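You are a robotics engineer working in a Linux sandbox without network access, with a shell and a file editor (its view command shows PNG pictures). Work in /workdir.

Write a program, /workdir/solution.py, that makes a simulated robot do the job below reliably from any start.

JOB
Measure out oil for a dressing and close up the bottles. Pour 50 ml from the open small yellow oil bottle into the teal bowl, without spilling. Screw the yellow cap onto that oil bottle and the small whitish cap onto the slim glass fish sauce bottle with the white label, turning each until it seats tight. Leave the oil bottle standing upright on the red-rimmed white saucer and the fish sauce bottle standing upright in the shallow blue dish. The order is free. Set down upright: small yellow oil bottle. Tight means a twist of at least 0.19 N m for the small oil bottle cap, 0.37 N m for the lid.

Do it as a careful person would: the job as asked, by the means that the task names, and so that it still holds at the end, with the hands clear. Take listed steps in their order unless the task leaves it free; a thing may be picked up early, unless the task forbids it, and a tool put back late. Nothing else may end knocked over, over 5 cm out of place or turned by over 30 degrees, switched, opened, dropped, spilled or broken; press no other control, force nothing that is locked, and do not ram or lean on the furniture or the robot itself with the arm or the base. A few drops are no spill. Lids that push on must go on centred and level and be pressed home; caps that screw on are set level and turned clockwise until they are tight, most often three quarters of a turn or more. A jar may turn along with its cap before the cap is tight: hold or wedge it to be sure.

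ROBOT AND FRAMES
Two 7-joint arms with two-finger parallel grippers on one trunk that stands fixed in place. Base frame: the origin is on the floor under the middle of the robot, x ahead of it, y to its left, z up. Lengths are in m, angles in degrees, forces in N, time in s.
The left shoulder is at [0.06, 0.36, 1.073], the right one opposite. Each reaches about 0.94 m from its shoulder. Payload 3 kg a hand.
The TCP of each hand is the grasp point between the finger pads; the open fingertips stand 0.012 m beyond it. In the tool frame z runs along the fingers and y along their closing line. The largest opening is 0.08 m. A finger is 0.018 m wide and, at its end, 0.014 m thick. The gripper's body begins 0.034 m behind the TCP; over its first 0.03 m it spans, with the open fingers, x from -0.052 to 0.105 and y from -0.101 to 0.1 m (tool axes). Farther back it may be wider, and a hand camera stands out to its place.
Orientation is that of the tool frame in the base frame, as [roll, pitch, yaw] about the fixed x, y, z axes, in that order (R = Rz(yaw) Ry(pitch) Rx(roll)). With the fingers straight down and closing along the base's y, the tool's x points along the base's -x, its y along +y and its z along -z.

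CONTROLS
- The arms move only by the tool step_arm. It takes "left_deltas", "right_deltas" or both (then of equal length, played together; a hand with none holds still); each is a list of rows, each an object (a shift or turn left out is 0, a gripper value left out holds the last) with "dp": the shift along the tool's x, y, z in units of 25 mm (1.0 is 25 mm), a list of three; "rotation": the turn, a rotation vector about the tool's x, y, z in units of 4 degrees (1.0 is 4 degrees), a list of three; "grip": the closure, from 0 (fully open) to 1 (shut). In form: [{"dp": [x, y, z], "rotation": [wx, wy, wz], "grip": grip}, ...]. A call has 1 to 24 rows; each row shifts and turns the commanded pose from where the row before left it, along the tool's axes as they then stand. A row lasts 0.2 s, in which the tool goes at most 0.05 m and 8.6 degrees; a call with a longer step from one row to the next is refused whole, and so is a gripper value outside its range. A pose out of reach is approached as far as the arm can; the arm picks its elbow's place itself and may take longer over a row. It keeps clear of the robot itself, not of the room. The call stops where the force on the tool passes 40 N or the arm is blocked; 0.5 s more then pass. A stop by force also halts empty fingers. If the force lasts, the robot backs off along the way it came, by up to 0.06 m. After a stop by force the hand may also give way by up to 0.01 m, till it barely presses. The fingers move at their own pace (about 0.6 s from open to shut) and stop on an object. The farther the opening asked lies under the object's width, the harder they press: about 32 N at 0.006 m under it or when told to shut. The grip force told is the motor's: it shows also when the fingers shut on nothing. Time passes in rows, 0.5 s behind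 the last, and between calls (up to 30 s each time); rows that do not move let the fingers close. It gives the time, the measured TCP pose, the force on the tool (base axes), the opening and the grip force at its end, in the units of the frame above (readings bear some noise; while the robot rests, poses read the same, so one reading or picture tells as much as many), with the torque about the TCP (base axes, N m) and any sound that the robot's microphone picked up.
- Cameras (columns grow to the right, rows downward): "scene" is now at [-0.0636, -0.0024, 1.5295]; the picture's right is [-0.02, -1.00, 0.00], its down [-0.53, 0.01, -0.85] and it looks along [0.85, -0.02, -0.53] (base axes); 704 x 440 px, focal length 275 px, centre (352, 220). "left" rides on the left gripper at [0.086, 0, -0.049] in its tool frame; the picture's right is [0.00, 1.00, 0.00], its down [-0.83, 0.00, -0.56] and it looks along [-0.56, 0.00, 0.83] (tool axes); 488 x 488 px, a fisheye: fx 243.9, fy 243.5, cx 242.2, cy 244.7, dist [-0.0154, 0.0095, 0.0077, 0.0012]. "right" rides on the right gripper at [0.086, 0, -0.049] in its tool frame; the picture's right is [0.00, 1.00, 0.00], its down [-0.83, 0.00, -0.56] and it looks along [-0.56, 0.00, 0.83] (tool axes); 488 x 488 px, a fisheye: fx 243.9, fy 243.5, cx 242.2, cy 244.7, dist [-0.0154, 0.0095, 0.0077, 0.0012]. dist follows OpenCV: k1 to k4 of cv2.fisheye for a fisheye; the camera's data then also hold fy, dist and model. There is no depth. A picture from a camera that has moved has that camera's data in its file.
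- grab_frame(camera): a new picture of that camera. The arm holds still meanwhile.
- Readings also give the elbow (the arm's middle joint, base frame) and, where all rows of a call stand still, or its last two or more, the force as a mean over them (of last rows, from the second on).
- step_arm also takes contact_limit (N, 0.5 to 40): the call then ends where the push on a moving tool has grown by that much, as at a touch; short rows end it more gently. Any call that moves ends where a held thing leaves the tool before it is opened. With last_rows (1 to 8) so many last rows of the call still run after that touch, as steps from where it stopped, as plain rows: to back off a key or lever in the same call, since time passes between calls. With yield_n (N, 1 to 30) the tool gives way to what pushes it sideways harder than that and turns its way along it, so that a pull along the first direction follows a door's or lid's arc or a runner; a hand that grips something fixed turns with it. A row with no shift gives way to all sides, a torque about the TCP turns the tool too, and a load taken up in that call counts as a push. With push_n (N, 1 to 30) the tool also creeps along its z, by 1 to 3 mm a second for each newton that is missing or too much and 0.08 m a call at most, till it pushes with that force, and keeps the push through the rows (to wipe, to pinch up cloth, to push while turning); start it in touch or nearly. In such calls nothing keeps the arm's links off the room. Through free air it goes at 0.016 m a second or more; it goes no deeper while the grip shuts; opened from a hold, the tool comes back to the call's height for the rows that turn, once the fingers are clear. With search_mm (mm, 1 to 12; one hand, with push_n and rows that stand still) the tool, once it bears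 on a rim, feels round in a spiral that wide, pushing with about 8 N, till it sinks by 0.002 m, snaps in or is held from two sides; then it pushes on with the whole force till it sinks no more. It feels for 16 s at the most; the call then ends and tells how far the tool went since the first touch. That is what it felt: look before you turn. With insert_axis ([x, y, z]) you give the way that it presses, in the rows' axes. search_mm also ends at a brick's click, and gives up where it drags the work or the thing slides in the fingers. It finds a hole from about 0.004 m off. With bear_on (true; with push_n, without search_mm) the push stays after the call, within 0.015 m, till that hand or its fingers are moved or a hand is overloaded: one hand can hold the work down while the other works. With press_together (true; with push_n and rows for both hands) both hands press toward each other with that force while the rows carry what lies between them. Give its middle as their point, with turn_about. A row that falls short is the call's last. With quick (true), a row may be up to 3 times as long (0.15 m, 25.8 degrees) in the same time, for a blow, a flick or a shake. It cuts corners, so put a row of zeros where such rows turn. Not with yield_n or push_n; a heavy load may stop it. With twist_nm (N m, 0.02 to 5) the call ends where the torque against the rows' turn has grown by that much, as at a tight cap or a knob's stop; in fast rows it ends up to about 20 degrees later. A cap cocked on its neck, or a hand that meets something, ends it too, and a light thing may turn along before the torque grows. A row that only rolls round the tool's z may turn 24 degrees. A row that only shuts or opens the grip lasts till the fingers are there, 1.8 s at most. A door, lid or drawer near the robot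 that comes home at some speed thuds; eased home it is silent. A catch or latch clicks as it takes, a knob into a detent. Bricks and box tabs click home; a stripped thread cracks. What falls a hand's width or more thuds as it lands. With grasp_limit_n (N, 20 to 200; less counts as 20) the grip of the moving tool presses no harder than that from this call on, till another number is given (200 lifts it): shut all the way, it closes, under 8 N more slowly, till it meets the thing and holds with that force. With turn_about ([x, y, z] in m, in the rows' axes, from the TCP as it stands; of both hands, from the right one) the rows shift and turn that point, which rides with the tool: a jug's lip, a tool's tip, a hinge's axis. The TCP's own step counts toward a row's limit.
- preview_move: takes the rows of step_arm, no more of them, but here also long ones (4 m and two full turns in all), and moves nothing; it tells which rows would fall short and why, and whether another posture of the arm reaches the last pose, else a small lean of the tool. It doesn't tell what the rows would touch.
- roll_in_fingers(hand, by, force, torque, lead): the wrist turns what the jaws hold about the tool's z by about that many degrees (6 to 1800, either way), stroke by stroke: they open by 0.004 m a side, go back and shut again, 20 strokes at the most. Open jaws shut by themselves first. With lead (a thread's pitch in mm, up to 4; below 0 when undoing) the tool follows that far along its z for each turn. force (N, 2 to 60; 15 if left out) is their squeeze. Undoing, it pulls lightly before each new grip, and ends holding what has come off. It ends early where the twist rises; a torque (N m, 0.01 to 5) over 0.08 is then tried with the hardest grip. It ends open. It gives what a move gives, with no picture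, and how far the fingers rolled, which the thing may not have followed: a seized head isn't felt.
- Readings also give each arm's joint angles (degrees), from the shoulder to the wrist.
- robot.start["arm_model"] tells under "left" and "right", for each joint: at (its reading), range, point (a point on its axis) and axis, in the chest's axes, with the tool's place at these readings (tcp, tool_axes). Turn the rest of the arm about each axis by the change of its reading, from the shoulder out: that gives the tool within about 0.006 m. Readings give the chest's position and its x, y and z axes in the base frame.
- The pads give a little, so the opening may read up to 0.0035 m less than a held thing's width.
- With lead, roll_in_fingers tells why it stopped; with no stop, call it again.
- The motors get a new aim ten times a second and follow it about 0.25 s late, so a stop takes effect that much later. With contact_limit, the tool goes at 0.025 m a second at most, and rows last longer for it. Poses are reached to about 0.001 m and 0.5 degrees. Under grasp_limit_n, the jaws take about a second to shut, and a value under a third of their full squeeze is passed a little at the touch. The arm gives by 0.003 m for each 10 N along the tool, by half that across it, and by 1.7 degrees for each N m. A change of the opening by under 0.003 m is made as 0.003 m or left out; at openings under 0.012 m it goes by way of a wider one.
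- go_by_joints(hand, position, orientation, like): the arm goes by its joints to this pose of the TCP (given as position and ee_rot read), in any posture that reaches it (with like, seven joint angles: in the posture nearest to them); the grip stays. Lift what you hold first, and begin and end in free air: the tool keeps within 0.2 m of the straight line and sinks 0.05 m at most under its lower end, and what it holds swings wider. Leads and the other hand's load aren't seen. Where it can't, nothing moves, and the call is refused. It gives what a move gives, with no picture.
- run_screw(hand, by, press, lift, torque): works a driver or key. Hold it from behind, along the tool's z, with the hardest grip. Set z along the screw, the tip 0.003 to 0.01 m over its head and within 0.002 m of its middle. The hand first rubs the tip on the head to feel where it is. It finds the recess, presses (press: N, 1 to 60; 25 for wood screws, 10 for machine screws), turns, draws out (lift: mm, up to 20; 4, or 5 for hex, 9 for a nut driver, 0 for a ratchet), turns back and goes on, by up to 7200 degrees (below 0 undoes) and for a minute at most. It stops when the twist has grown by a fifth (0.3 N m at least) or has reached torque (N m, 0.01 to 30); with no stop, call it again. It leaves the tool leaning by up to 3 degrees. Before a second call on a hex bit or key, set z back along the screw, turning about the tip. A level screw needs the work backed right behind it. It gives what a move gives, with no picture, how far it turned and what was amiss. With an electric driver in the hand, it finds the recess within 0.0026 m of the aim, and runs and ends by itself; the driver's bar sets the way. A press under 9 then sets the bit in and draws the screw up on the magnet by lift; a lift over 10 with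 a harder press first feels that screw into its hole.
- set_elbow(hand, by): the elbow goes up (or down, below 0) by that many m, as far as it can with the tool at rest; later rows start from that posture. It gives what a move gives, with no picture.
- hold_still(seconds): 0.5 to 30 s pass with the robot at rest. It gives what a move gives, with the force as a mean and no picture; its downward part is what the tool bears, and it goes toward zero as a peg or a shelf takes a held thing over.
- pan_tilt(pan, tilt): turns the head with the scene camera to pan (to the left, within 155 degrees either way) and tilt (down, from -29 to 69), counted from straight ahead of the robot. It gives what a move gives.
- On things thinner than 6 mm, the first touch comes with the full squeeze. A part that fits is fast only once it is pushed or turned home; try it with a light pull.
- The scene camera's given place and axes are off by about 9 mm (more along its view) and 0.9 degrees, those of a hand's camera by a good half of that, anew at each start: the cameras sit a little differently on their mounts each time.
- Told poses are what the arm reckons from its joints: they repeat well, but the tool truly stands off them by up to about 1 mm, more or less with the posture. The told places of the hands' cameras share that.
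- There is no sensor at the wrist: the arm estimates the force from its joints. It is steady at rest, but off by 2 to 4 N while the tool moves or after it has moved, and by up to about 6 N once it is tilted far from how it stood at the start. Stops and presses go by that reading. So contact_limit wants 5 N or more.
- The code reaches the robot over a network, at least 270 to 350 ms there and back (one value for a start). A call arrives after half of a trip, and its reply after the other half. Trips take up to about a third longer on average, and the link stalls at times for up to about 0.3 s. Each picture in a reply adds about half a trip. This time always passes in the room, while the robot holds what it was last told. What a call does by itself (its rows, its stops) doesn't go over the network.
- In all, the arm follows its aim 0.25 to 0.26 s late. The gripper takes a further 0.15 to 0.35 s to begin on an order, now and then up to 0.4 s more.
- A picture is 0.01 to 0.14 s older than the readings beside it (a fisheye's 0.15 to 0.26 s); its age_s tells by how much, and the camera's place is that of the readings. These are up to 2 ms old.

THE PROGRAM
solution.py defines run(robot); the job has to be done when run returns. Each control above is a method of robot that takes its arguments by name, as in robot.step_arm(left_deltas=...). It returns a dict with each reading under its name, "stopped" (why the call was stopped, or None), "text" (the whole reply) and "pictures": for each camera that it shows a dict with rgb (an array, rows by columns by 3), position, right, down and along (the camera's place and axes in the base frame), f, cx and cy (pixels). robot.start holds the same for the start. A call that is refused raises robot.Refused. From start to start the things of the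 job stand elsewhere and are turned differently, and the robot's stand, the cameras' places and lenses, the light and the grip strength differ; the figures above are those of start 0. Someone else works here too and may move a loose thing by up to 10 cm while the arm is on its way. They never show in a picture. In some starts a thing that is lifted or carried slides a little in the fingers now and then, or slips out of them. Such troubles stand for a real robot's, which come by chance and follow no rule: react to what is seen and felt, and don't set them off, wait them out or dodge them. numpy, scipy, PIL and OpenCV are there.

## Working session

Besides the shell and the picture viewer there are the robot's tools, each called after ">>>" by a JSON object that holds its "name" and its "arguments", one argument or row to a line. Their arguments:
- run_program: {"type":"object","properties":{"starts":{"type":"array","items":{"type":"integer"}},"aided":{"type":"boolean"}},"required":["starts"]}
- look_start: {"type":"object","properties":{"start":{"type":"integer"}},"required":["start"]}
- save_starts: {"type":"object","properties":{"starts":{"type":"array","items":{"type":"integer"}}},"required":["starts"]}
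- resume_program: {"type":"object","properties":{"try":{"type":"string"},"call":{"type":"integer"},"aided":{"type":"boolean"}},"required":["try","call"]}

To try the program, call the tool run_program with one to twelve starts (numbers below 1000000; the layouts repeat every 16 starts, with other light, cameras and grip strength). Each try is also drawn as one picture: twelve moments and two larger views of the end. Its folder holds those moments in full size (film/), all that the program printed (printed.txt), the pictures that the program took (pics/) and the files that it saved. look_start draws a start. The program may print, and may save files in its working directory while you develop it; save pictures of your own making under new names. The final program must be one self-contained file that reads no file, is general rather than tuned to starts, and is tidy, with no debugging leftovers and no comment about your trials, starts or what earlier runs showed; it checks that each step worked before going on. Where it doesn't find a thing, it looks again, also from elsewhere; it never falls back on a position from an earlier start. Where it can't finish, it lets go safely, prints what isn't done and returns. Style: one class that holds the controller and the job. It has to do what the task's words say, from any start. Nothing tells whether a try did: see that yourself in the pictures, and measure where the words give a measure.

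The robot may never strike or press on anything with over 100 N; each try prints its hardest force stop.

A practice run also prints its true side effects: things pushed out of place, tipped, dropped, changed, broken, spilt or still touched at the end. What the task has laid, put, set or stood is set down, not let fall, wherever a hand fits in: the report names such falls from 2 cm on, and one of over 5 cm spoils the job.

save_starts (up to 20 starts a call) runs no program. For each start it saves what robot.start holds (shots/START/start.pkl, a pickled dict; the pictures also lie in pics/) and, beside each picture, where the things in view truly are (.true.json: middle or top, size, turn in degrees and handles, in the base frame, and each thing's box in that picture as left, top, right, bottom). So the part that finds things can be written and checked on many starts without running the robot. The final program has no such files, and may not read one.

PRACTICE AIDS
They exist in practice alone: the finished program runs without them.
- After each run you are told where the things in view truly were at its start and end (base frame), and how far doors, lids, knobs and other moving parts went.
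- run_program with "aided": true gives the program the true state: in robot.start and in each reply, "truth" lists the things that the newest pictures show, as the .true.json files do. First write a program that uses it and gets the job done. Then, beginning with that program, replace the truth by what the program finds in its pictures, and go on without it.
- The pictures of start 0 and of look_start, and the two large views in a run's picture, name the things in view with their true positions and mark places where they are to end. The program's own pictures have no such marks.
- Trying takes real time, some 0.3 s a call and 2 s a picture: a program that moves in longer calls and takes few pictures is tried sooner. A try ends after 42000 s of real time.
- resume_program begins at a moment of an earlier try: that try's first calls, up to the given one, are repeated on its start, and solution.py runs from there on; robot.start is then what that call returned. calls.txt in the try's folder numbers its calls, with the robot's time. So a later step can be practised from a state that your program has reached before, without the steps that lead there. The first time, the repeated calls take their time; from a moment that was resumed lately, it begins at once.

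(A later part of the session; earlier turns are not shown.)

```bash
cd /workdir && cat src/h_look.py
```

```text
    # ------------------------------------------------------------ looking

    def view(self, camera):
        """A new picture, in which what the arms and their bottles cover counts as not shown."""
        raw = self.call("grab_frame", camera=camera)["pictures"][camera]
        pic = with_layers(placed(raw, self.offsets.get(camera)), self.casts[camera])
        if camera == "scene":
            pic["axes"] = turn(self.scene_turn) @ pic["axes"]
        for hand in HANDS:
            balls = arm_balls(self.arms[hand], self.angles(hand)[None])[0]
            if hand == camera:
                balls = np.delete(balls, range(4, len(HAND_BALLS)), 0)
            elif self.holding[hand] in CAP:
                position, tool = self.pose(hand)
                balls = np.vstack([balls, carried(bottle_balls(self.holding[hand]), position[None], tool[None])[0]])
            pic = without(pic, balls + [0, 0, 0, 0.004])
        return pic

    def views(self):
        return [self.view(camera) for camera in ("scene", *HANDS) if not self.holding.get(camera)]

    def past_bottles(self, pic, name):
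        """A picture in which the bottles that may hide a thing count as not shown."""
        balls = [standing_balls(other, place) + [0, 0, 0, 0.004] for other, place in self.but(name, *self.missing).items()
                 if other in CAP and (name not in self.places or gap(place, pic["position"]) < gap(self.places[name], pic["position"]) + 0.15)]
        return without(pic, np.reshape(balls, (-1, 4)))

    def match(self, name, pics, feet):
        """For each picture and each of these places: how well a thing there matches, and how much that view counts."""
        scores, in_view = np.stack([likeness(self.past_bottles(pic, name), name, feet) for pic in pics], 1)
        for other, place in self.but(name, STAND.get(name), *self.missing, *self.holding.values()).items():
            if STAND.get(other) != name:
                scores *= np.linalg.norm((feet - place)[:, :2], axis=1) > RADIUS[name] + RADIUS[other] - 0.02
        nearness = 1 / (0.05 + cdist([pic["position"] for pic in pics], feet, "sqeuclidean"))
        return scores * ramp(in_view, 0, 0.05), nearness * np.maximum(in_view, 0.05)

    def refine(self, name, pics):
        """Betters a large thing's place by its outlines in the hand cameras' pictures."""
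        if name in ("oil", "bowl", "saucer", "dish"):
            place = self.places[name]
            fits = [(*fit_place(pic, name, place), np.linalg.norm(place - pic["position"])) for pic in pics if "dist" in pic]
            fits = [(foot, distance ** -2) for foot, share, distance in fits if share > 0.6 and gap(foot, place) < 0.025]
            self.places[name] = np.average([place] + [foot for foot, _ in fits], 0, [2.0] + [weight for _, weight in fits])

    def search(self, pics):
        """Looks for the missing things all over the worktop, the plainest first."""
        for name in ("bowl", "oil", "dish", "saucer", "sauce", "oil cap", "sauce cap"):
            if name not in self.missing:
                continue
            if self.inward is None:
                feet = grid_around(np.array([0.7, 0.1, COUNTER]), 0.9, 0.01)
                feet = feet[(feet[:, 0] > 0.3) & (feet[:, 0] < 1.15)]
            else:
                feet = grid_around(at_height(np.mean(list(self.places.values()), 0), COUNTER), 0.75, 0.005)
                feet = feet[(self.depth(feet) > 0.012) & (self.depth(feet) < 0.47)]
                if name != "saucer" and "saucer" in self.places:
                    feet = feet[self.room(np.c_[feet, np.zeros(len(feet))][:, None], {}) > 0]
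            score, _ = self.match(name, pics, feet)
            if score.max() > 0.42:
                self.places[name] = feet[score.argmax()]
                self.missing.discard(name)
                self.refine(name, pics)
            if name == "dish" and self.inward is None:
                return

    def track(self, pics):
        """Looks for each thing around its last place. Returns those that were moved, and those not seen at all."""
        moved, gone = [], []
        settled = [thing for name in CAP if ("stand", name) not in self.to_do for thing in (name, STAND[name])]
        for name, place in self.but(*self.missing, *self.holding.values(), *settled).items():
            feet = grid_around(place, 0.125, 0.004)
            feet = feet[self.depth(feet) > min(0.01, self.depth(place) - 0.01)]
            score, in_view = self.match(name, pics, feet)
            near = np.linalg.norm(feet - place, axis=1) < 0.013
            stayed = score[near].max() if in_view[near].all() else max(score[near].max(), 0.5)
            if score.max() > max(0.45, stayed + 0.2 + 0.1 * self.moves[name]):
                self.places[name] = feet[score.argmax()]
                self.moves[name] += 1
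                self.refine(name, pics)
                moved.append(name)
            elif stayed < 0.15 - 0.1 * self.moves[name]:
                self.moves[name] += 1
                gone.append(name)
        return moved, gone

    def watch(self):
        """Checks, in the midst of a step, that the things still stand where the plan took them to be."""
        moved, gone = self.track(self.views())
        if moved or gone:
            raise RuntimeError(f"the {TITLE[(moved + gone)[0]]} is no longer where it was")

    def locate(self, hand, name):
        """Finds a thing's exact place from near by. Returns the picture."""
        pic, place = self.view(hand), self.places[name]
        feet = grid_around(place, 0.03, 0.002)
        likeliest = feet[np.argmax(likeness(pic, name, feet)[0] - np.linalg.norm(feet - place, axis=1))]
        foot, share = max((fit_place(pic, name, start) for start in (place, likeliest)), key=lambda fit: fit[1])
        if share < 0.5:
            self.missing.add(name)
            raise RuntimeError(f"the {TITLE[name]} can't be made out where it should be")
        self.places[name] = foot
        if gap(foot, place) > 0.022:
            raise RuntimeError(f"the {TITLE[name]} is no longer where it was")
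        return pic

    def peek(self):
        """Pictures from above the worktop's edge, at places all along it."""
        pics, along = [], np.cross(UP, self.inward)
        middle = np.mean(list(self.places.values()), 0) @ along
        for hand, sides in zip(HANDS, ((0.35, 0.1), (-0.35, -0.1))):
            for side in sides:
                spot = at_height((self.edge + 0.03) * self.inward + (middle + side) * along, HOVER)
                shoulder = at_height(self.arms[hand]["point"][1], HOVER)
                position = shoulder + (spot - shoulder) * min(1, 0.6 / gap(spot, shoulder))
                tool = down_axes(heading_of(spot + 0.15 * self.inward - position))
                angles, margin = inverse(self.arms[hand], self.rests[hand][None], position[None], tool[None], 25, 0.0)
                if margin[0] > 4 and room_to_balls(arm_balls(self.arms[hand], angles), self.resting_balls(OTHER[hand]))[0] > 0.04:
                    self.swing(hand, angles[0])
                    pics.append(self.view(hand))
            self.withdraw()
        return pics

    def get_bearings(self):
        """Finds the worktop's edge by the plainest things on it, and takes the arms to rest. Returns the pictures."""
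        pics = [self.view(hand) for hand in HANDS]
        self.search(pics)
        if len(self.places) < 3:
            self.search(pics + [self.view("scene")])
        if not self.places:
            raise RuntimeError("none of the things is in sight")
        self.inward, self.edge = find_edge(pics, np.array(list(self.places.values())))
        self.choose_rests()
        for hand in HANDS:
            self.ways_out[hand] = []
        self.withdraw()
        return pics

    def align_scene(self):
        """Turns the scene camera's axes till its picture agrees with the things' places."""
        pic = self.view("scene")
        pic.update({layer: cv2.GaussianBlur(pic[layer], (0, 0), 1.5) for layer in ("teal", "blue", "oil", "rim", "pale", "body")})

        def mismatch(vector):
            turned = dict(pic, axes=turn(vector) @ pic["axes"])
            return -sum(likeness(turned, name, place[None])[0][0] for name, place in self.places.items())

        self.scene_turn = self.scene_turn + descend(mismatch, np.zeros(3), 0.8)

    def survey(self):
        """Brings all places up to date, with the arms at rest."""
        first = self.inward is None
        pics = self.get_bearings() + [self.view(hand) for hand in HANDS] if first else self.views()
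        self.missing.update(self.track(pics)[1])
        if first:
            self.search(pics)
            self.align_scene()
        if self.missing:
            self.search(pics + self.peek())
        if "bowl" in self.places:
            self.refine("bowl", pics)
```

```bash
cd /workdir && cat src/i_steps.py
```

```text
    # ------------------------------------------------------------ bottles

    def approach(self, name, grip):
        """Brings level fingers down before a thing, watching all the way, and finds its exact place."""
        hand = grip["hand"]
        self.swing(hand, grip["high"])
        self.ways_out[hand] = self.side_way(hand, self.places[name], grip["heading"], grip["height"])
        for pose in self.ways_out[hand][-2:0:-1]:
            self.watch()
            self.move(hand, [pose])
        self.watch()
        pic = self.locate(hand, name)
        self.ways_out[hand] = self.side_way(hand, self.places[name], grip["heading"], grip["height"])
        return pic

    def take(self, name, grip):
        """Grips the bottle before a hand from the side."""
        hand, heading, height = grip["hand"], grip["heading"], grip["height"]
        self.move(hand, [side_pose(self.places[name], heading, LOOK_AT if name == "sauce" else height, 0.05)], 0.02)
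        self.locate(hand, name)
        self.move(hand, [side_pose(self.places[name], heading, height, back) for back in (0.045, 0.003)], 0.015)
        self.grip(hand, name, height)

    def set_down(self, name, grip, foot, heading):
        """Lowers a bottle till it stands at a place, lets go, and sees that it is upright there."""
        hand, height = grip["hand"], grip["height"]
        position, tool = side_pose(foot, heading, height)
        self.move(hand, [(position + 0.03 * UP, tool)], 0.015)
        reached = self.lower(hand, position[2] - 0.005, 7)
        self.places[name] = foot
        self.ways_out[hand] = self.side_way(hand, foot, heading, reached - foot[2])
        self.open(hand)
        self.move(hand, [side_pose(foot, heading, reached - foot[2], 0.05)], 0.015)

    def put_back(self, name, grip, way):
        """Takes a bottle that is still held back along its way, and sets it down where it was taken."""
        if self.holding[grip["hand"]]:
            self.move_back(grip["hand"], way, 0.02)
            self.set_down(name, grip, self.places[name], grip["heading"])

    def lifted_route(self, plan):
        """A plan's route, starting right over where the hand has gripped."""
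        position, tool = self.pose(plan["hand"])
        return [(at_height(position, plan["route"][0][0][2]), tool)] + plan["route"][1:]

    def carry(self, name, plan, onto=None):
        """Carries a bottle to a free spot or onto its dish."""
        hand, target = plan["hand"], plan["target"]
        if onto:
            self.approach(onto, dict(plan, heading=plan["end"], high=plan["end_high"]))
            self.withdraw()
            target = self.places[onto] + 0.004 * UP
        self.approach(name, plan)
        self.take(name, plan)
        route = self.lifted_route(plan)
        try:
            for pose in route:
                self.move(hand, [pose], 0.02)
                self.watch()
        except RuntimeError:
            self.put_back(name, plan, route)
            raise
        self.set_down(name, plan, target, plan["end"])
        self.move(hand, self.ways_out[hand][:2])
        pic = self.locate(hand, name)
        if onto:
            middle, share = fit_place(without(pic, standing_balls(name, target)), onto, self.places[onto])
            if share < 0.25 or gap(middle, self.places[name]) > SHAPES[onto][1][0] - SHAPES[name][1][0] + 0.002:
                raise RuntimeError(f"the {TITLE[name]} doesn't stand in the middle of the {onto}")
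            self.to_do.remove(("stand", name))

    # ------------------------------------------------------------ pouring

    def gauge(self, plan, height):
        """Reads the oil's volume in the standing bottle, and books what the last dip let out."""
        self.move(plan["hand"], [side_pose(self.places["oil"], plan["heading"], height, 0.045)], 0.02)
        level, contrast = oil_level(self.locate(plan["hand"], "oil"), self.places["oil"])
        if contrast < 0.03:
            raise RuntimeError("the oil's level can't be read")
        volume = oil_volume(level)
        if self.last_dip:
            before, meant = self.last_dip
            self.poured += before - volume
            if meant > 8:
                self.flow_gain *= np.sqrt(np.clip((before - volume) / meant, 0.5, 1.6))
            self.last_dip = None
        return volume

    def dip(self, plan, volume, amount):
        """Takes the oil bottle, tilts it over the bowl for as long as an amount needs, and puts it back."""
        hand, tilts = plan["hand"], dip_tilts(volume, amount / self.flow_gain)
        tilted = partial(pouring_pose, self.places["bowl"], plan["facing"], plan["direction"])
        self.take("oil", plan)
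        gripped = oil_bottle_in_hand(in_tool_frame(self.view(hand), self.offsets[hand]), plan["height"])
        route = self.lifted_route(plan)
        leaning = [tilted(tilt) for tilt in np.linspace(0, tilts[0], 17)]
        try:
            for stretch in (route[:1], route[1:] + leaning[:1], leaning[1:]):
                self.move(hand, stretch, 0.02)
                self.watch()
                self.check_lie(plan, gripped)
            self.last_dip = volume, amount
            self.follow(hand, [tilted(tilt) for tilt in tilts[1:]])
        finally:
            self.put_back("oil", plan, route + leaning)

    def check_lie(self, plan, gripped):
        """Checks that the oil bottle lies in the fingers as it did when they gripped it."""
        hand = plan["hand"]
        foot, axis, share = oil_bottle_in_hand(in_tool_frame(self.view(hand), self.offsets[hand]), plan["height"])
        slide, _, lean = foot + 0.17 * axis - gripped[0] - 0.17 * gripped[1]
        if min(share, gripped[2]) > 0.4 and (abs(slide) > 0.01 or abs(lean) > 0.005):
            raise RuntimeError("the oil bottle slid in the fingers")

    def pour(self, name, plan):
        """Pours in dips of shrinking size, reading the bottle's level after each."""
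        level, _ = oil_level(self.approach(name, plan), self.places[name])
        height = np.clip(level - 0.046, 0.08, LOOK_AT + 0.01)
        for _ in range(8):
            volume = self.gauge(plan, height)
            lacking = WANTED - self.poured
            if lacking < 2.5:
                self.to_do.remove(("pour", name))
                return
            self.dip(plan, volume, min(lacking, 0.62 * lacking + 3))
        raise RuntimeError("the oil doesn't run")

    # ------------------------------------------------------------ caps

    def pick_cap(self, cap, hand, heading):
        """Grips a cap from above twice, a quarter turn apart, which centres it in the fingers."""
        way = self.top_way(hand, self.places[cap] + CAP_GRIP * UP, down_axes(heading))
        self.swing(hand, inverse(self.arms[hand], DOWN_POSTURE[None], way[-1][0][None], way[-1][1][None], 25, 0.0)[0][0])
        self.ways_out[hand] = way
        self.watch()
        self.move(hand, way[1:2])
        self.watch()
        self.locate(hand, cap)
        self.move(hand, [(self.places[cap] + (CAP_GRIP + 0.03) * UP, down_axes(heading))])
        self.locate(hand, cap)
        position = self.places[cap] + CAP_GRIP * UP
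        self.open(hand, 2 * RADIUS[cap] + 0.02)
        self.move(hand, [(position, down_axes(heading))], 0.015)
        self.grip(hand, cap)
        self.open(hand, 2 * RADIUS[cap] + 0.014)
        self.move(hand, [(position, down_axes(heading - 90))])
        self.ways_out[hand] = self.top_way(hand, *self.pose(hand))
        self.grip(hand, cap)

    def shift_cap(self, cap, plan):
        """Takes a cap out of the way, to a free spot."""
        hand = plan["hand"]
        self.pick_cap(cap, hand, plan["heading"])
        way = self.cap_way(hand, cap, plan["heading"] - 90, plan["target"])
        try:
            self.move(hand, way, 0.03)
        except RuntimeError:
            if self.holding[hand]:
                self.move_back(hand, way, 0.03)
            raise
        finally:
            self.lay_down(cap, hand)

    def lay_down(self, cap, hand):
        """Lowers a cap that is still held onto the worktop."""
        if self.holding[hand]:
            self.lower(hand, COUNTER + CAP_GRIP - 0.002, 6)
            self.places[cap] = at_height(self.pose(hand)[0], COUNTER)
            self.ways_out[hand] = self.top_way(hand, *self.pose(hand))

    def seat_cap(self, name, hand):
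        """Sights the bottle's mouth from two sides and lowers the cap over it, feeling for it if need be."""
        for roll in (90, 0):
            self.move(hand, [self.screwing_pose(hand, name, self.places[name], roll, 0.022)])
            self.places[name] = self.places[name] + neck_shift(self.view(hand), name, self.places[name])
        self.move(hand, [self.screwing_pose(hand, name, self.places[name], 0, 0.008)], 0.01)
        on_rim = self.screwing_pose(hand, name, self.places[name], 0)[0][2]
        if self.lower(hand, on_rim - SEATED - 0.003, 6) > on_rim - 0.005:
            self.call("step_arm", **{hand + "_deltas": [{}] * 3}, push_n=8, search_mm=6)
            if self.pose(hand)[0][2] > on_rim - 0.005:
                raise RuntimeError(f"the {CAP[name]} didn't go over the bottle's mouth")
        self.check_hold(hand)

    def put_cap_on(self, name, plan):
        """Brings a cap onto its bottle; if that fails, back to where it lay."""
        hand, cap = plan["capper"], CAP[name]
        self.pick_cap(cap, hand, plan["heading"])
        way = self.cap_way(hand, name, self.places[cap], plan["heading"] - 90, self.places[name])
        try:
            self.move(hand, way, 0.03)
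            self.seat_cap(name, hand)
        except RuntimeError:
            if self.holding[hand]:
                position, tool = self.pose(hand)
                self.move(hand, [(position + 0.02 * UP, tool)])
                self.move_back(hand, way + [self.screwing_pose(hand, name, self.places[name], 0, 0.022)], 0.03)
                self.lower(hand, COUNTER + CAP_GRIP - 0.002, 6)
            raise
        del self.places[cap]
        self.caps_on.add(name)

    def tighten(self, name, hand):
        """Turns a cap in strokes till it twice resists a good deal more than the twist that counts as tight."""
        rolled = turned = 0.0

        def regrip(roll):
            self.ways_out[hand] = self.top_way(hand, *self.pose(hand))
            self.open(hand, 2 * RADIUS[CAP[name]] + 0.011)
            self.roll(hand, roll - rolled, 20)
            self.ways_out[hand] = self.top_way(hand, *self.pose(hand))
            self.move(hand, [self.screwing_pose(hand, name, self.places[name], roll, -SEATED)])
            self.grip(hand, CAP[name])

        resisted = False
        for _ in range(8):
            regrip(0)
            stroke = dict(angle=70, step=5) if resisted else dict(angle=230, step=9.6, push_n=8)
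            rolled, stopped = self.roll(hand, **stroke, twist_nm=TIGHT[name] + 0.12)
            self.ways_out[hand] = self.top_way(hand, *self.pose(hand))
            turned += rolled
            before, resisted = resisted, "torque" in (stopped or "")
            if before and resisted and rolled < 30:
                if turned > 140:
                    return
                regrip(200)                      # fast so soon, it is cocked: undo it and start again
                rolled = 200 + self.roll(hand, -200, 9.6)[0]
                turned, resisted = 0.0, False
        raise RuntimeError(f"the {CAP[name]} doesn't get tight")

    def cap(self, name, plan):
        """Holds a bottle with one hand and screws its cap on with the other."""
        hand = plan["capper"]
        self.approach(name, plan["grip"])
        self.take(name, plan["grip"])
        if name in self.caps_on:
            pose = self.screwing_pose(hand, name, self.places[name], 0, -SEATED)
            way = self.top_way(hand, *pose)
            self.ways_out[hand] = way
            self.open(hand, 2 * RADIUS[CAP[name]] + 0.011)
            self.move(hand, way[::-1] + [pose])
        else:
            self.put_cap_on(name, plan)
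        self.tighten(name, hand)
        self.to_do.remove(("cap", name))

    # ------------------------------------------------------------ the whole job

    def due(self):
        """For each bottle's next part of the job, if its things have been found, the planner."""
        planners = {}
        for name in CAP:
            part = next((part for part in self.to_do if part[1] == name), None)
            if part and self.tries[part] < 9 and set(CAP) <= set(self.places):
                needed, planner = {
                    "pour": ("bowl", partial(self.plan_pour)),
                    "cap": (CAP[name], partial(self.plan_capping, name)),
                    "stand": (STAND[name], partial(self.plan_carry, name, self.places.get(STAND[name]), STAND[name]))}[part[0]]
                if not {name, needed, "saucer"} & self.missing:
                    planners[part] = planner
        return planners

    def next_step(self):
        """The plan for a step that is due and has room, or for one that makes room."""
        planners = sorted(self.due().items(), key=lambda item: item[0] != self.at_hand)
        best = dict(rating=0.0)
        for part, planner in planners:
            best = max(best, dict(planner(), part=part), key=lambda plan: plan["rating"])
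            if best["rating"] > (0.35 if part == self.at_hand else 0.7):
                break
        floor = 1.7 * best["rating"]
        for part, planner in planners:
            plan = floor < 0.6 and self.tries[part] < 5 and self.plan_clearing(planner, part[1], floor)
            if plan:
                best, floor = dict(plan, part=part), plan["rating"]
        if "step" not in best:
            raise RuntimeError(f"not found: {', '.join(sorted(self.missing))}" if self.missing else "no way to go on")
        self.at_hand = best["part"]
        self.tries[self.at_hand] += 1
        return best

    def run(self):
        idle = 0
        while idle < 3:
            idle += 1
            try:
                self.withdraw()
                if not self.to_do:
                    break
                self.survey()
                plan = self.next_step()
                idle = 0
                plan["step"](plan["name"], plan)
            except RuntimeError as trouble:
                print(f"Trouble: {trouble}.")
        print(f"About {self.poured:.0f} ml of oil are in the bowl.")
        for job, name in self.to_do:
            print("Not done:", {"pour": "pouring the oil", "cap": f"screwing the cap tight on the {TITLE[name]}",
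                                "stand": f"standing the {TITLE[name]} on the {STAND[name]}"}[job])


def run(robot):
    Job(robot).run()
```

```bash
cd /workdir && cat src/f_job.py
```

```text
# ---------------------------------------------------------------- the job

class Job:
    """Measures out the oil, caps both bottles and stands them on their dishes.

    Every step starts and ends with both hands empty and at rest. A step that meets trouble raises
    RuntimeError, lets go on its way out, and is planned anew after a fresh look round.
    """

    def __init__(self, robot):
        self.robot = robot
        self.state = dict(robot.start)
        self.arms = {hand: arm_model(robot.start, hand) for hand in HANDS}
        pictures = robot.start["pictures"]
        self.casts = {camera: colour_cast(raw) for camera, raw in pictures.items()}
        self.offsets = {hand: camera_offset(pictures[hand], self.opening(hand))[0] for hand in HANDS}
        self.scene_turn = np.zeros(3)            # how far the scene camera's axes are off
        self.inward, self.edge = None, None      # the worktop's front edge
        self.rests = {}                          # each arm's joint angles at rest
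        self.ways_out = {}                       # for each hand at work, the poses that lead it clear
        self.holding = dict.fromkeys(HANDS)
        self.places = {}                         # the foot of each thing on the worktop
        self.missing = set(SHAPES)               # things that have to be looked for everywhere
        self.moves = Counter()                   # how often each thing seemed to have been moved
        self.caps_on = set()                     # bottles that wear their cap, tight or not
        self.tries = Counter()                   # how many steps were spent on each part of the job
        self.at_hand = None                      # the part that the last step was for
        self.poured, self.dips = 0.0, 0
        self.last_dip = None                     # volume before, and amount meant by, a dip not yet measured
        self.flow_gain = 1.0                     # measured outflow over reckoned outflow
        self.to_do = [("pour", "oil"), ("cap", "oil"), ("stand", "oil"), ("cap", "sauce"), ("stand", "sauce")]

    # ------------------------------------------------------------ planning
    # A rating tells how much room a motion leaves, to things and to the joints' limits:
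    # 1 and more is ample, 0 and less is none.

    def depth(self, place):
        """How far a place lies behind the worktop's front edge."""
        return place @ self.inward - self.edge

    def but(self, *names):
        return {name: place for name, place in self.places.items() if name not in names}

    def resting_balls(self, hand):
        return arm_balls(self.arms[hand], self.rests[hand][None])[0]

    def rest_pose(self, hand):
        tcp, tool, _, _ = forward(self.arms[hand], self.rests[hand][None])
        return tcp[0], tool[0]

    def choose_rests(self):
        """Rest postures: high before the worktop, well apart, the cameras facing the things."""
        middle = np.mean(list(self.places.values()), 0)
        for hand, side in zip(HANDS, (1, -1)):
            arm = self.arms[hand]
            position = at_height(arm["point"][1] + 0.4 * towards(heading_of(self.inward) + 8 * side), HOVER + 0.03)
            tool = down_axes(heading_of(middle - position), 18)
            self.rests[hand] = inverse(arm, DOWN_POSTURE[None], position[None], tool[None], 40, 0.0)[0][0]

    def room(self, balls, places):
        """Least distance from each row of balls to the things and to what stands behind, beside and over them."""
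        saucer = self.places["saucer"]
        where = np.stack([self.depth(balls[..., :3]), (balls[..., :3] - saucer) @ np.cross(UP, self.inward),
                          balls[..., 2] - COUNTER], -1)
        blocks = [([FREE_DEPTH, -9, 0], [9, -0.125, 0.29]),
                  ([max(FREE_DEPTH, self.depth(saucer) + 0.1), -0.125, 0], [9, 9, 0.29]),
                  ([FREE_DEPTH + 0.03, 0.125, 0], [9, 9, 0.42]),
                  ([0.21, 0.22, 0], [9, 9, 0.12]),
                  ([0.04, 0.31, 0], [9, 9, 0.35]),
                  ([0.28, -9, 0.53], [9, 9, 9])]
        apart = [np.linalg.norm(where - np.clip(where, low, high), axis=-1) for low, high in blocks]
        return np.minimum((np.min(apart, 0) - balls[..., 3]).min(1), room_to_things(balls, places))

    def rate_postures(self, hand, angles, places, others=None):
        balls = arm_balls(self.arms[hand], angles)
        others = np.vstack([TRUNK_BALLS, self.resting_balls(OTHER[hand]) if others is None else others])
        body = balls[:, 4:]
        above = np.hypot(np.minimum(self.depth(body[..., :3]) + 0.02, 0), np.maximum(body[..., 2] - COUNTER, 0))
        return np.min([self.room(balls, places) / 0.03, room_to_balls(balls, others) / 0.04,
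                       ((above - body[..., 3]).min(1) - 0.004) / 0.006], 0)

    def rate(self, hand, angles, paths, places, others=None, load=None, onto=None, fresh=False):
        """Ratings of paths that are followed from the given joint angles, and the angles at their ends.

        A load is a carried bottle, which may come near the thing named by onto. With fresh, the
        angles only suggest the kind of posture for the first pose.
        """
        ratings = np.full(len(paths), 1.6)
        angles = np.array(np.broadcast_to(angles, (len(paths), 7)))
        for k in range(len(paths[0]) if paths else 0):
            live = np.flatnonzero(ratings > 0)
            if not len(live):
                break
            tcp, tool = (np.array([paths[i][k][part] for i in live]) for part in (0, 1))
            steps, swivel = (25, 0.0) if fresh and k == 0 else (8, 1.0)
            angles[live], margin = inverse(self.arms[hand], angles[live], tcp, tool, steps, swivel)
            found = [ratings[live], (margin - 4) / 16, self.rate_postures(hand, angles[live], places, others)]
            if load:
                around = {name: place for name, place in places.items() if name != onto}
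                found.append(self.room(carried(bottle_balls(load), tcp, tool), around) / 0.015)
            ratings[live] = np.min(found, 0)
        return ratings, angles

    def rate_swing(self, hand, angles, places, others=None):
        """Ratings of the ways by joints between these angles and the rest posture."""
        postures = [angles + share * (self.rests[hand] - angles) for share in (0.15, 0.3, 0.5, 0.7, 0.85)]
        return np.min([self.rate_postures(hand, posture, places, others) for posture in postures], 0) - 0.5

    def side_way(self, hand, foot, heading, height):
        """The way out of a side grip: back, up, and toward the worktop's edge."""
        position, tool = side_pose(foot, heading, height, STAND_OFF)
        above = at_height(position, HOVER)
        front = above - self.inward * max(min(self.depth(above) - 0.05, gap(above, self.arms[hand]["point"][1]) - 0.52), 0)
        way = [position, at_height(position, COUNTER + LOOK_AT), at_height(0.8 * above + 0.2 * front, HOVER - 0.16),
               at_height((above + front) / 2, HOVER - 0.07), front]
        return [(position, tool) for position in way]

    def rate_side_ways(self, hand, angles, foot, headings, height, places, others=None, fresh=False):
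        """Ratings of the ways from side grips to rest, and the joint angles at the grips and high up."""
        grips = [side_pose(foot, heading, height) for heading in headings]
        at_grip, low = self.rate(hand, angles, [[grip] for grip in grips], places, others, fresh=fresh)
        ways = [self.side_way(hand, foot, heading, height) for heading in headings]
        on_way, high = self.rate(hand, low, ways, places)
        return np.min([at_grip, on_way, self.rate_swing(hand, high, places)], 0), low, high

    def side_grips(self, hand, foot, height, places, others=None):
        """The ways to grip a bottle from the side, best first."""
        headings = np.repeat(heading_of(self.inward) + np.arange(-100, 101, 10), len(SIDE_POSTURES))
        seeds = np.tile(SIDE_POSTURES, (len(headings) // len(SIDE_POSTURES), 1))
        ratings, low, high = self.rate_side_ways(hand, seeds, foot, headings, height, places, others, fresh=True)
        return [dict(rating=ratings[i], hand=hand, heading=headings[i], height=height, angles=low[i], high=high[i])
                for i in np.argsort(-ratings) if ratings[i] > 0]

    def routes(self, start, end, lift):
        """Ways for a hand with a bottle from one pose to over another, each with what speaks against it."""
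        for rise, bend, cost in ((lift, 0, 0), (lift, 0.07, 0.15), (0.095, 0, 0.3), (0.095, 0.1, 0.4), (0.21, 0, 0.7)):
            z = max(start[0][2] + rise, end[0][2])
            middle = between(start, end, 2)[0]
            middle = middle[0] - bend * self.inward, middle[1]
            yield [(at_height(position, z), tool) for position, tool in (start, middle, end)], cost

    def plan_carry(self, name, target, onto=None):
        """The best way to carry a bottle to a place with one hand."""
        source, places, height, best = self.places[name], self.but(name), CARRY_AT[name], NO_PLAN
        for hand in HANDS:
            ends = self.side_grips(hand, target, height, places)[:8]
            grips = self.side_grips(hand, source, height, places)[:8] if ends else []
            options = [dict(grip, route=route, end=end["heading"], cost=cost + abs(end["heading"] - grip["heading"]) / 400)
                       for grip in grips for end in ends if grip["angles"][4] * end["angles"][4] > 0
                       for route, cost in self.routes(side_pose(source, grip["heading"], height),
                                                      side_pose(target, end["heading"], height), LIFT[name])]
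            if options:
                ratings, angles = self.rate(hand, [o["angles"] for o in options],
                                            [spaced(o["route"], 4) for o in options], places, load=name, onto=onto)
                leaving, _, highs = self.rate_side_ways(hand, angles, target, [o["end"] for o in options], height, places)
                options = [dict(option, end_high=high) for option, high in zip(options, highs)]
                best = best_of([best] + rated(options, ratings, leaving))
        return dict(best, step=self.carry, name=name, target=target, onto=onto)

    def plan_pour(self):
        """The best way to take the oil bottle and tilt it over the bowl."""
        source, places, bowl, options = self.places["oil"], self.but("oil"), self.places["bowl"], []
        for hand in HANDS:
            grips = self.side_grips(hand, source, CARRY_AT["oil"], places)[:8]
            tilts = [dict(facing=facing, direction=facing + skew, angles=seed, rating=9, cost=abs(abs(skew) - 35) / 100)
                     for facing in heading_of(self.inward) + np.arange(-90, 91, 10) for skew in (-48, -35, -22, 22, 35, 48)
                     for seed in SIDE_POSTURES if any(seed[4] * grip["angles"][4] > 0 for grip in grips)]

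            def rate_tilting(options, angles, fresh):
                paths = [[pouring_pose(bowl, o["facing"], o["direction"], tilt) for tilt in (0, 20, 35, 50, 63, 76, 89)]
                         for o in options]
                return self.rate(hand, angles, paths, places, load="oil", onto="bowl", fresh=fresh)[0]

            if not tilts:
                continue
            tilts = sorted(rated(tilts, rate_tilting(tilts, [t["angles"] for t in tilts], True)), key=worth)[-14:]
            pairs = [dict(grip, facing=tilt["facing"], direction=tilt["direction"], route=route,
                          cost=tilt["cost"] + cost + gap(route[0][0], route[-1][0]) + abs(tilt["facing"] - grip["heading"]) / 400)
                     for grip in grips for tilt in tilts if grip["angles"][4] * tilt["angles"][4] > 0
                     for route, cost in self.routes(side_pose(source, grip["heading"], grip["height"]),
                                                    pouring_pose(bowl, tilt["facing"], tilt["direction"], 0), LIFT["oil"])]
            ratings, angles = self.rate(hand, [p["angles"] for p in pairs], [spaced(p["route"], 3) for p in pairs],
                                        places, load="oil")
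            options += rated(pairs, ratings, rate_tilting(pairs, angles, False))
        return dict(best_of(options), step=self.pour, name="oil")

    def top_way(self, hand, position, tool):
        """The way out of a grip from above: up, and on toward the shoulder as far as the reach demands."""
        shoulder, way = self.arms[hand]["point"][1], []
        for z, stretch in ((position[2] + 0.03, 9), (max(position[2] + 0.04, COUNTER + 0.13), 0.71), (COUNTER + 0.31, 0.7)):
            reach = np.sqrt(stretch ** 2 - (z + 0.207 - shoulder[2]) ** 2) + 0.088
            way.append((at_height(shoulder + (position - shoulder) * min(1, reach / gap(position, shoulder)), z), tool))
        return way

    def own_heading(self, hand, place):
        return heading_of(place - self.arms[hand]["point"][1])

    def screwing_pose(self, hand, name, foot, roll, rise=0.0):
        """Pose of a hand whose cap is so high over a bottle's mouth, rolled clockwise from where it is wound back."""
        return (foot + (HEIGHT[name] + CAP_GRIP + rise) * UP,
                down_axes(self.own_heading(hand, foot) + WOUND_BACK[hand] - roll))

    def cap_way(self, hand, cap, heading, target):
        """The way of a cap, from where a hand with this heading has gripped it to over a place."""
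        end = self.own_heading(hand, target) + WOUND_BACK[hand] - 90
        up = self.top_way(hand, self.places[cap] + CAP_GRIP * UP, down_axes(heading))
        down = self.top_way(hand, target + CAP_GRIP * UP, down_axes(end))[::-1]
        return up + [(up[-1][0] + share * (down[0][0] - up[-1][0]), down_axes(heading + share * (end - heading)))
                     for share in (0.33, 0.67)] + down

    def plan_pick(self, hand, cap, target, places, others=None):
        """The best way to pick up a cap, with a quarter turn that centres it, and take it to a spot or to over a bottle."""
        source = self.places[cap]
        headings = self.own_heading(hand, source) + np.arange(-105, 196, 15)
        paths = [[(source + CAP_GRIP * UP, down_axes(heading - roll)) for roll in (0, 30, 60, 90)] for heading in headings]
        ways_down = [self.top_way(hand, *path[0])[::-1] for path in paths]
        on_top, angles = self.rate(hand, DOWN_POSTURE, [way[:1] for way in ways_down], places, others, fresh=True)
        ways_on = [self.cap_way(hand, cap, heading - 90, target) for heading in headings]
        paths = [down[1:] + path + (on[:-2] if target[2] > COUNTER else on + [(target + CAP_GRIP * UP, on[-1][1])])
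                 for down, path, on in zip(ways_down, paths, ways_on)]
        options = [dict(rating=9.0, heading=heading, cost=(headings[-1] - heading) / 1500) for heading in headings]
        return best_of(rated(options, on_top, self.rate_swing(hand, angles, places, others),
                             self.rate(hand, angles, paths, places, others)[0]))

    def free_spots(self, name):
        """Places near the front of the worktop where a thing can stand with room around it."""
        along = np.cross(UP, self.inward)
        spots = [(self.edge + depth) * self.inward + side * along + COUNTER * UP
                 for depth in np.arange(RADIUS[name] + 0.025, 0.2, 0.03)
                 for side in np.arange(self.places["dish"] @ along - 0.02, self.places["saucer"] @ along, 0.03)]
        return [spot for spot in spots
                if all(gap(spot, place) > RADIUS[name] + RADIUS[other] + 0.025 for other, place in self.but(name).items())]

    def plan_capping(self, name):
        """The best grips for holding a bottle and screwing its cap on, or the carry to a spot that suits both arms better."""
        here, places, best, options = self.places[name], self.but(name), NO_PLAN, []
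        spots = [here] + self.free_spots(name)
        for hand in HANDS:
            paths = [self.top_way(hand, *self.screwing_pose(hand, name, spot, 90, -SEATED))[::-1]
                     + [self.screwing_pose(hand, name, spot, roll, -SEATED) for roll in (45, 0, 60, 120, 180, 240)] for spot in spots]
            ratings, angles = self.rate(hand, DOWN_POSTURE, paths, places, TRUNK_BALLS, fresh=True)
            options += [dict(rating=rating, hand=hand, spot=spot, arm=arm_balls(self.arms[hand], a[None])[0, WRIST_BALLS:],
                             cost=0.0 if spot is here else 0.3 + gap(spot, here) / 2)
                        for rating, spot, a in zip(ratings, spots, angles)]
        for option in sorted(options, key=lambda o: o["cost"] - min(o["rating"], 1)):
            hand, holder, spot = option["hand"], OTHER[option["hand"]], option["spot"]

            def still_best(plan):
                option["rating"] = min(option["rating"], plan["rating"], 1.1)
                return option["rating"] > 0 and worth(option) > worth(best) + 0.05

            def pick_past(others):
                if CAP[name] not in places:
                    return dict(rating=9.0, cost=0.0)
                return self.plan_pick(hand, CAP[name], seat(name, spot), self.but(CAP[name]) | {name: spot}, others)

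            grips = self.side_grips(holder, spot, HOLD_AT[name], places, option["arm"])[:5] if still_best(option) else []
            if not grips or not still_best(grips[0]) or not still_best(pick_past(TRUNK_BALLS)):
                continue
            picks = [pick_past(arm_balls(self.arms[holder], grip["angles"][None])[0]) for grip in grips]
            pick = best_of([dict(pick, grip=grip, rating=min(pick["rating"], grip["rating"])) for pick, grip in zip(picks, grips)])
            if not still_best(pick):
                continue
            plan = dict(pick, step=self.cap, name=name, hand=hand) if spot is here else self.plan_carry(name, spot)
            if still_best(plan):
                best = dict(plan, rating=option["rating"], cost=option["cost"])
        return best

    def plan_move(self, thing, spot):
        """The best way to take a bottle or a cap to a free spot."""
        if thing in CAP:
            return self.plan_carry(thing, spot)
        picks = [dict(self.plan_pick(hand, thing, spot, self.but(thing)), hand=hand) for hand in HANDS]
        return dict(best_of(picks), step=self.shift_cap, name=thing, target=spot)

    def supposing(self, thing, spot, planner):
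        """The rating that a planner would come to if a thing stood at a spot, or were gone (None)."""
        places, self.places = self.places, self.but(thing) | ({} if spot is None else {thing: spot})
        rating = planner()["rating"]
        self.places = places
        return rating

    def roomy_spots(self, thing):
        """A few free spots, well apart, that are farthest from the other things."""
        spots = []
        for spot in sorted(self.free_spots(thing), key=lambda spot: gap(spot, self.places[thing]) / 5
                           - min(0.14, *(gap(spot, place) - RADIUS[other] for other, place in self.but(thing).items()))):
            if all(gap(spot, other) > 0.07 for other in spots + [self.places[thing]]):
                spots.append(spot)
        return spots[:8]

    def plan_clearing(self, planner, name, floor, further=True):
        """A move of a bottle or a cap after which a planner rates its step with the named thing over floor.

        With further, it may also be a move that only makes way for such a move.
        """
        best = dict(NO_PLAN, rating=floor)
        loose = {*CAP, *CAP.values()} & set(self.but(*self.missing))
        for thing in sorted(loose, key=lambda thing: (not thing.startswith(name), thing)):
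            at_most = 0.7 if thing == name else min(0.7, self.supposing(thing, None, planner) - 0.1)
            for spot in self.roomy_spots(thing) if (thing, planner.func) != (name, self.plan_capping) else []:
                onward = self.supposing(thing, spot, planner) if best["rating"] < at_most else 0
                if onward > best["rating"] + 0.05:
                    mover = partial(self.plan_move, thing, spot)
                    move = mover()
                    if further and move["rating"] < 0.35:
                        move = self.plan_clearing(mover, thing, max(move["rating"] + 0.2, 0), False) or move
                    best = max(best, dict(move, rating=min(move["rating"], onward)), key=lambda plan: plan["rating"])
        return best if "step" in best else None
```

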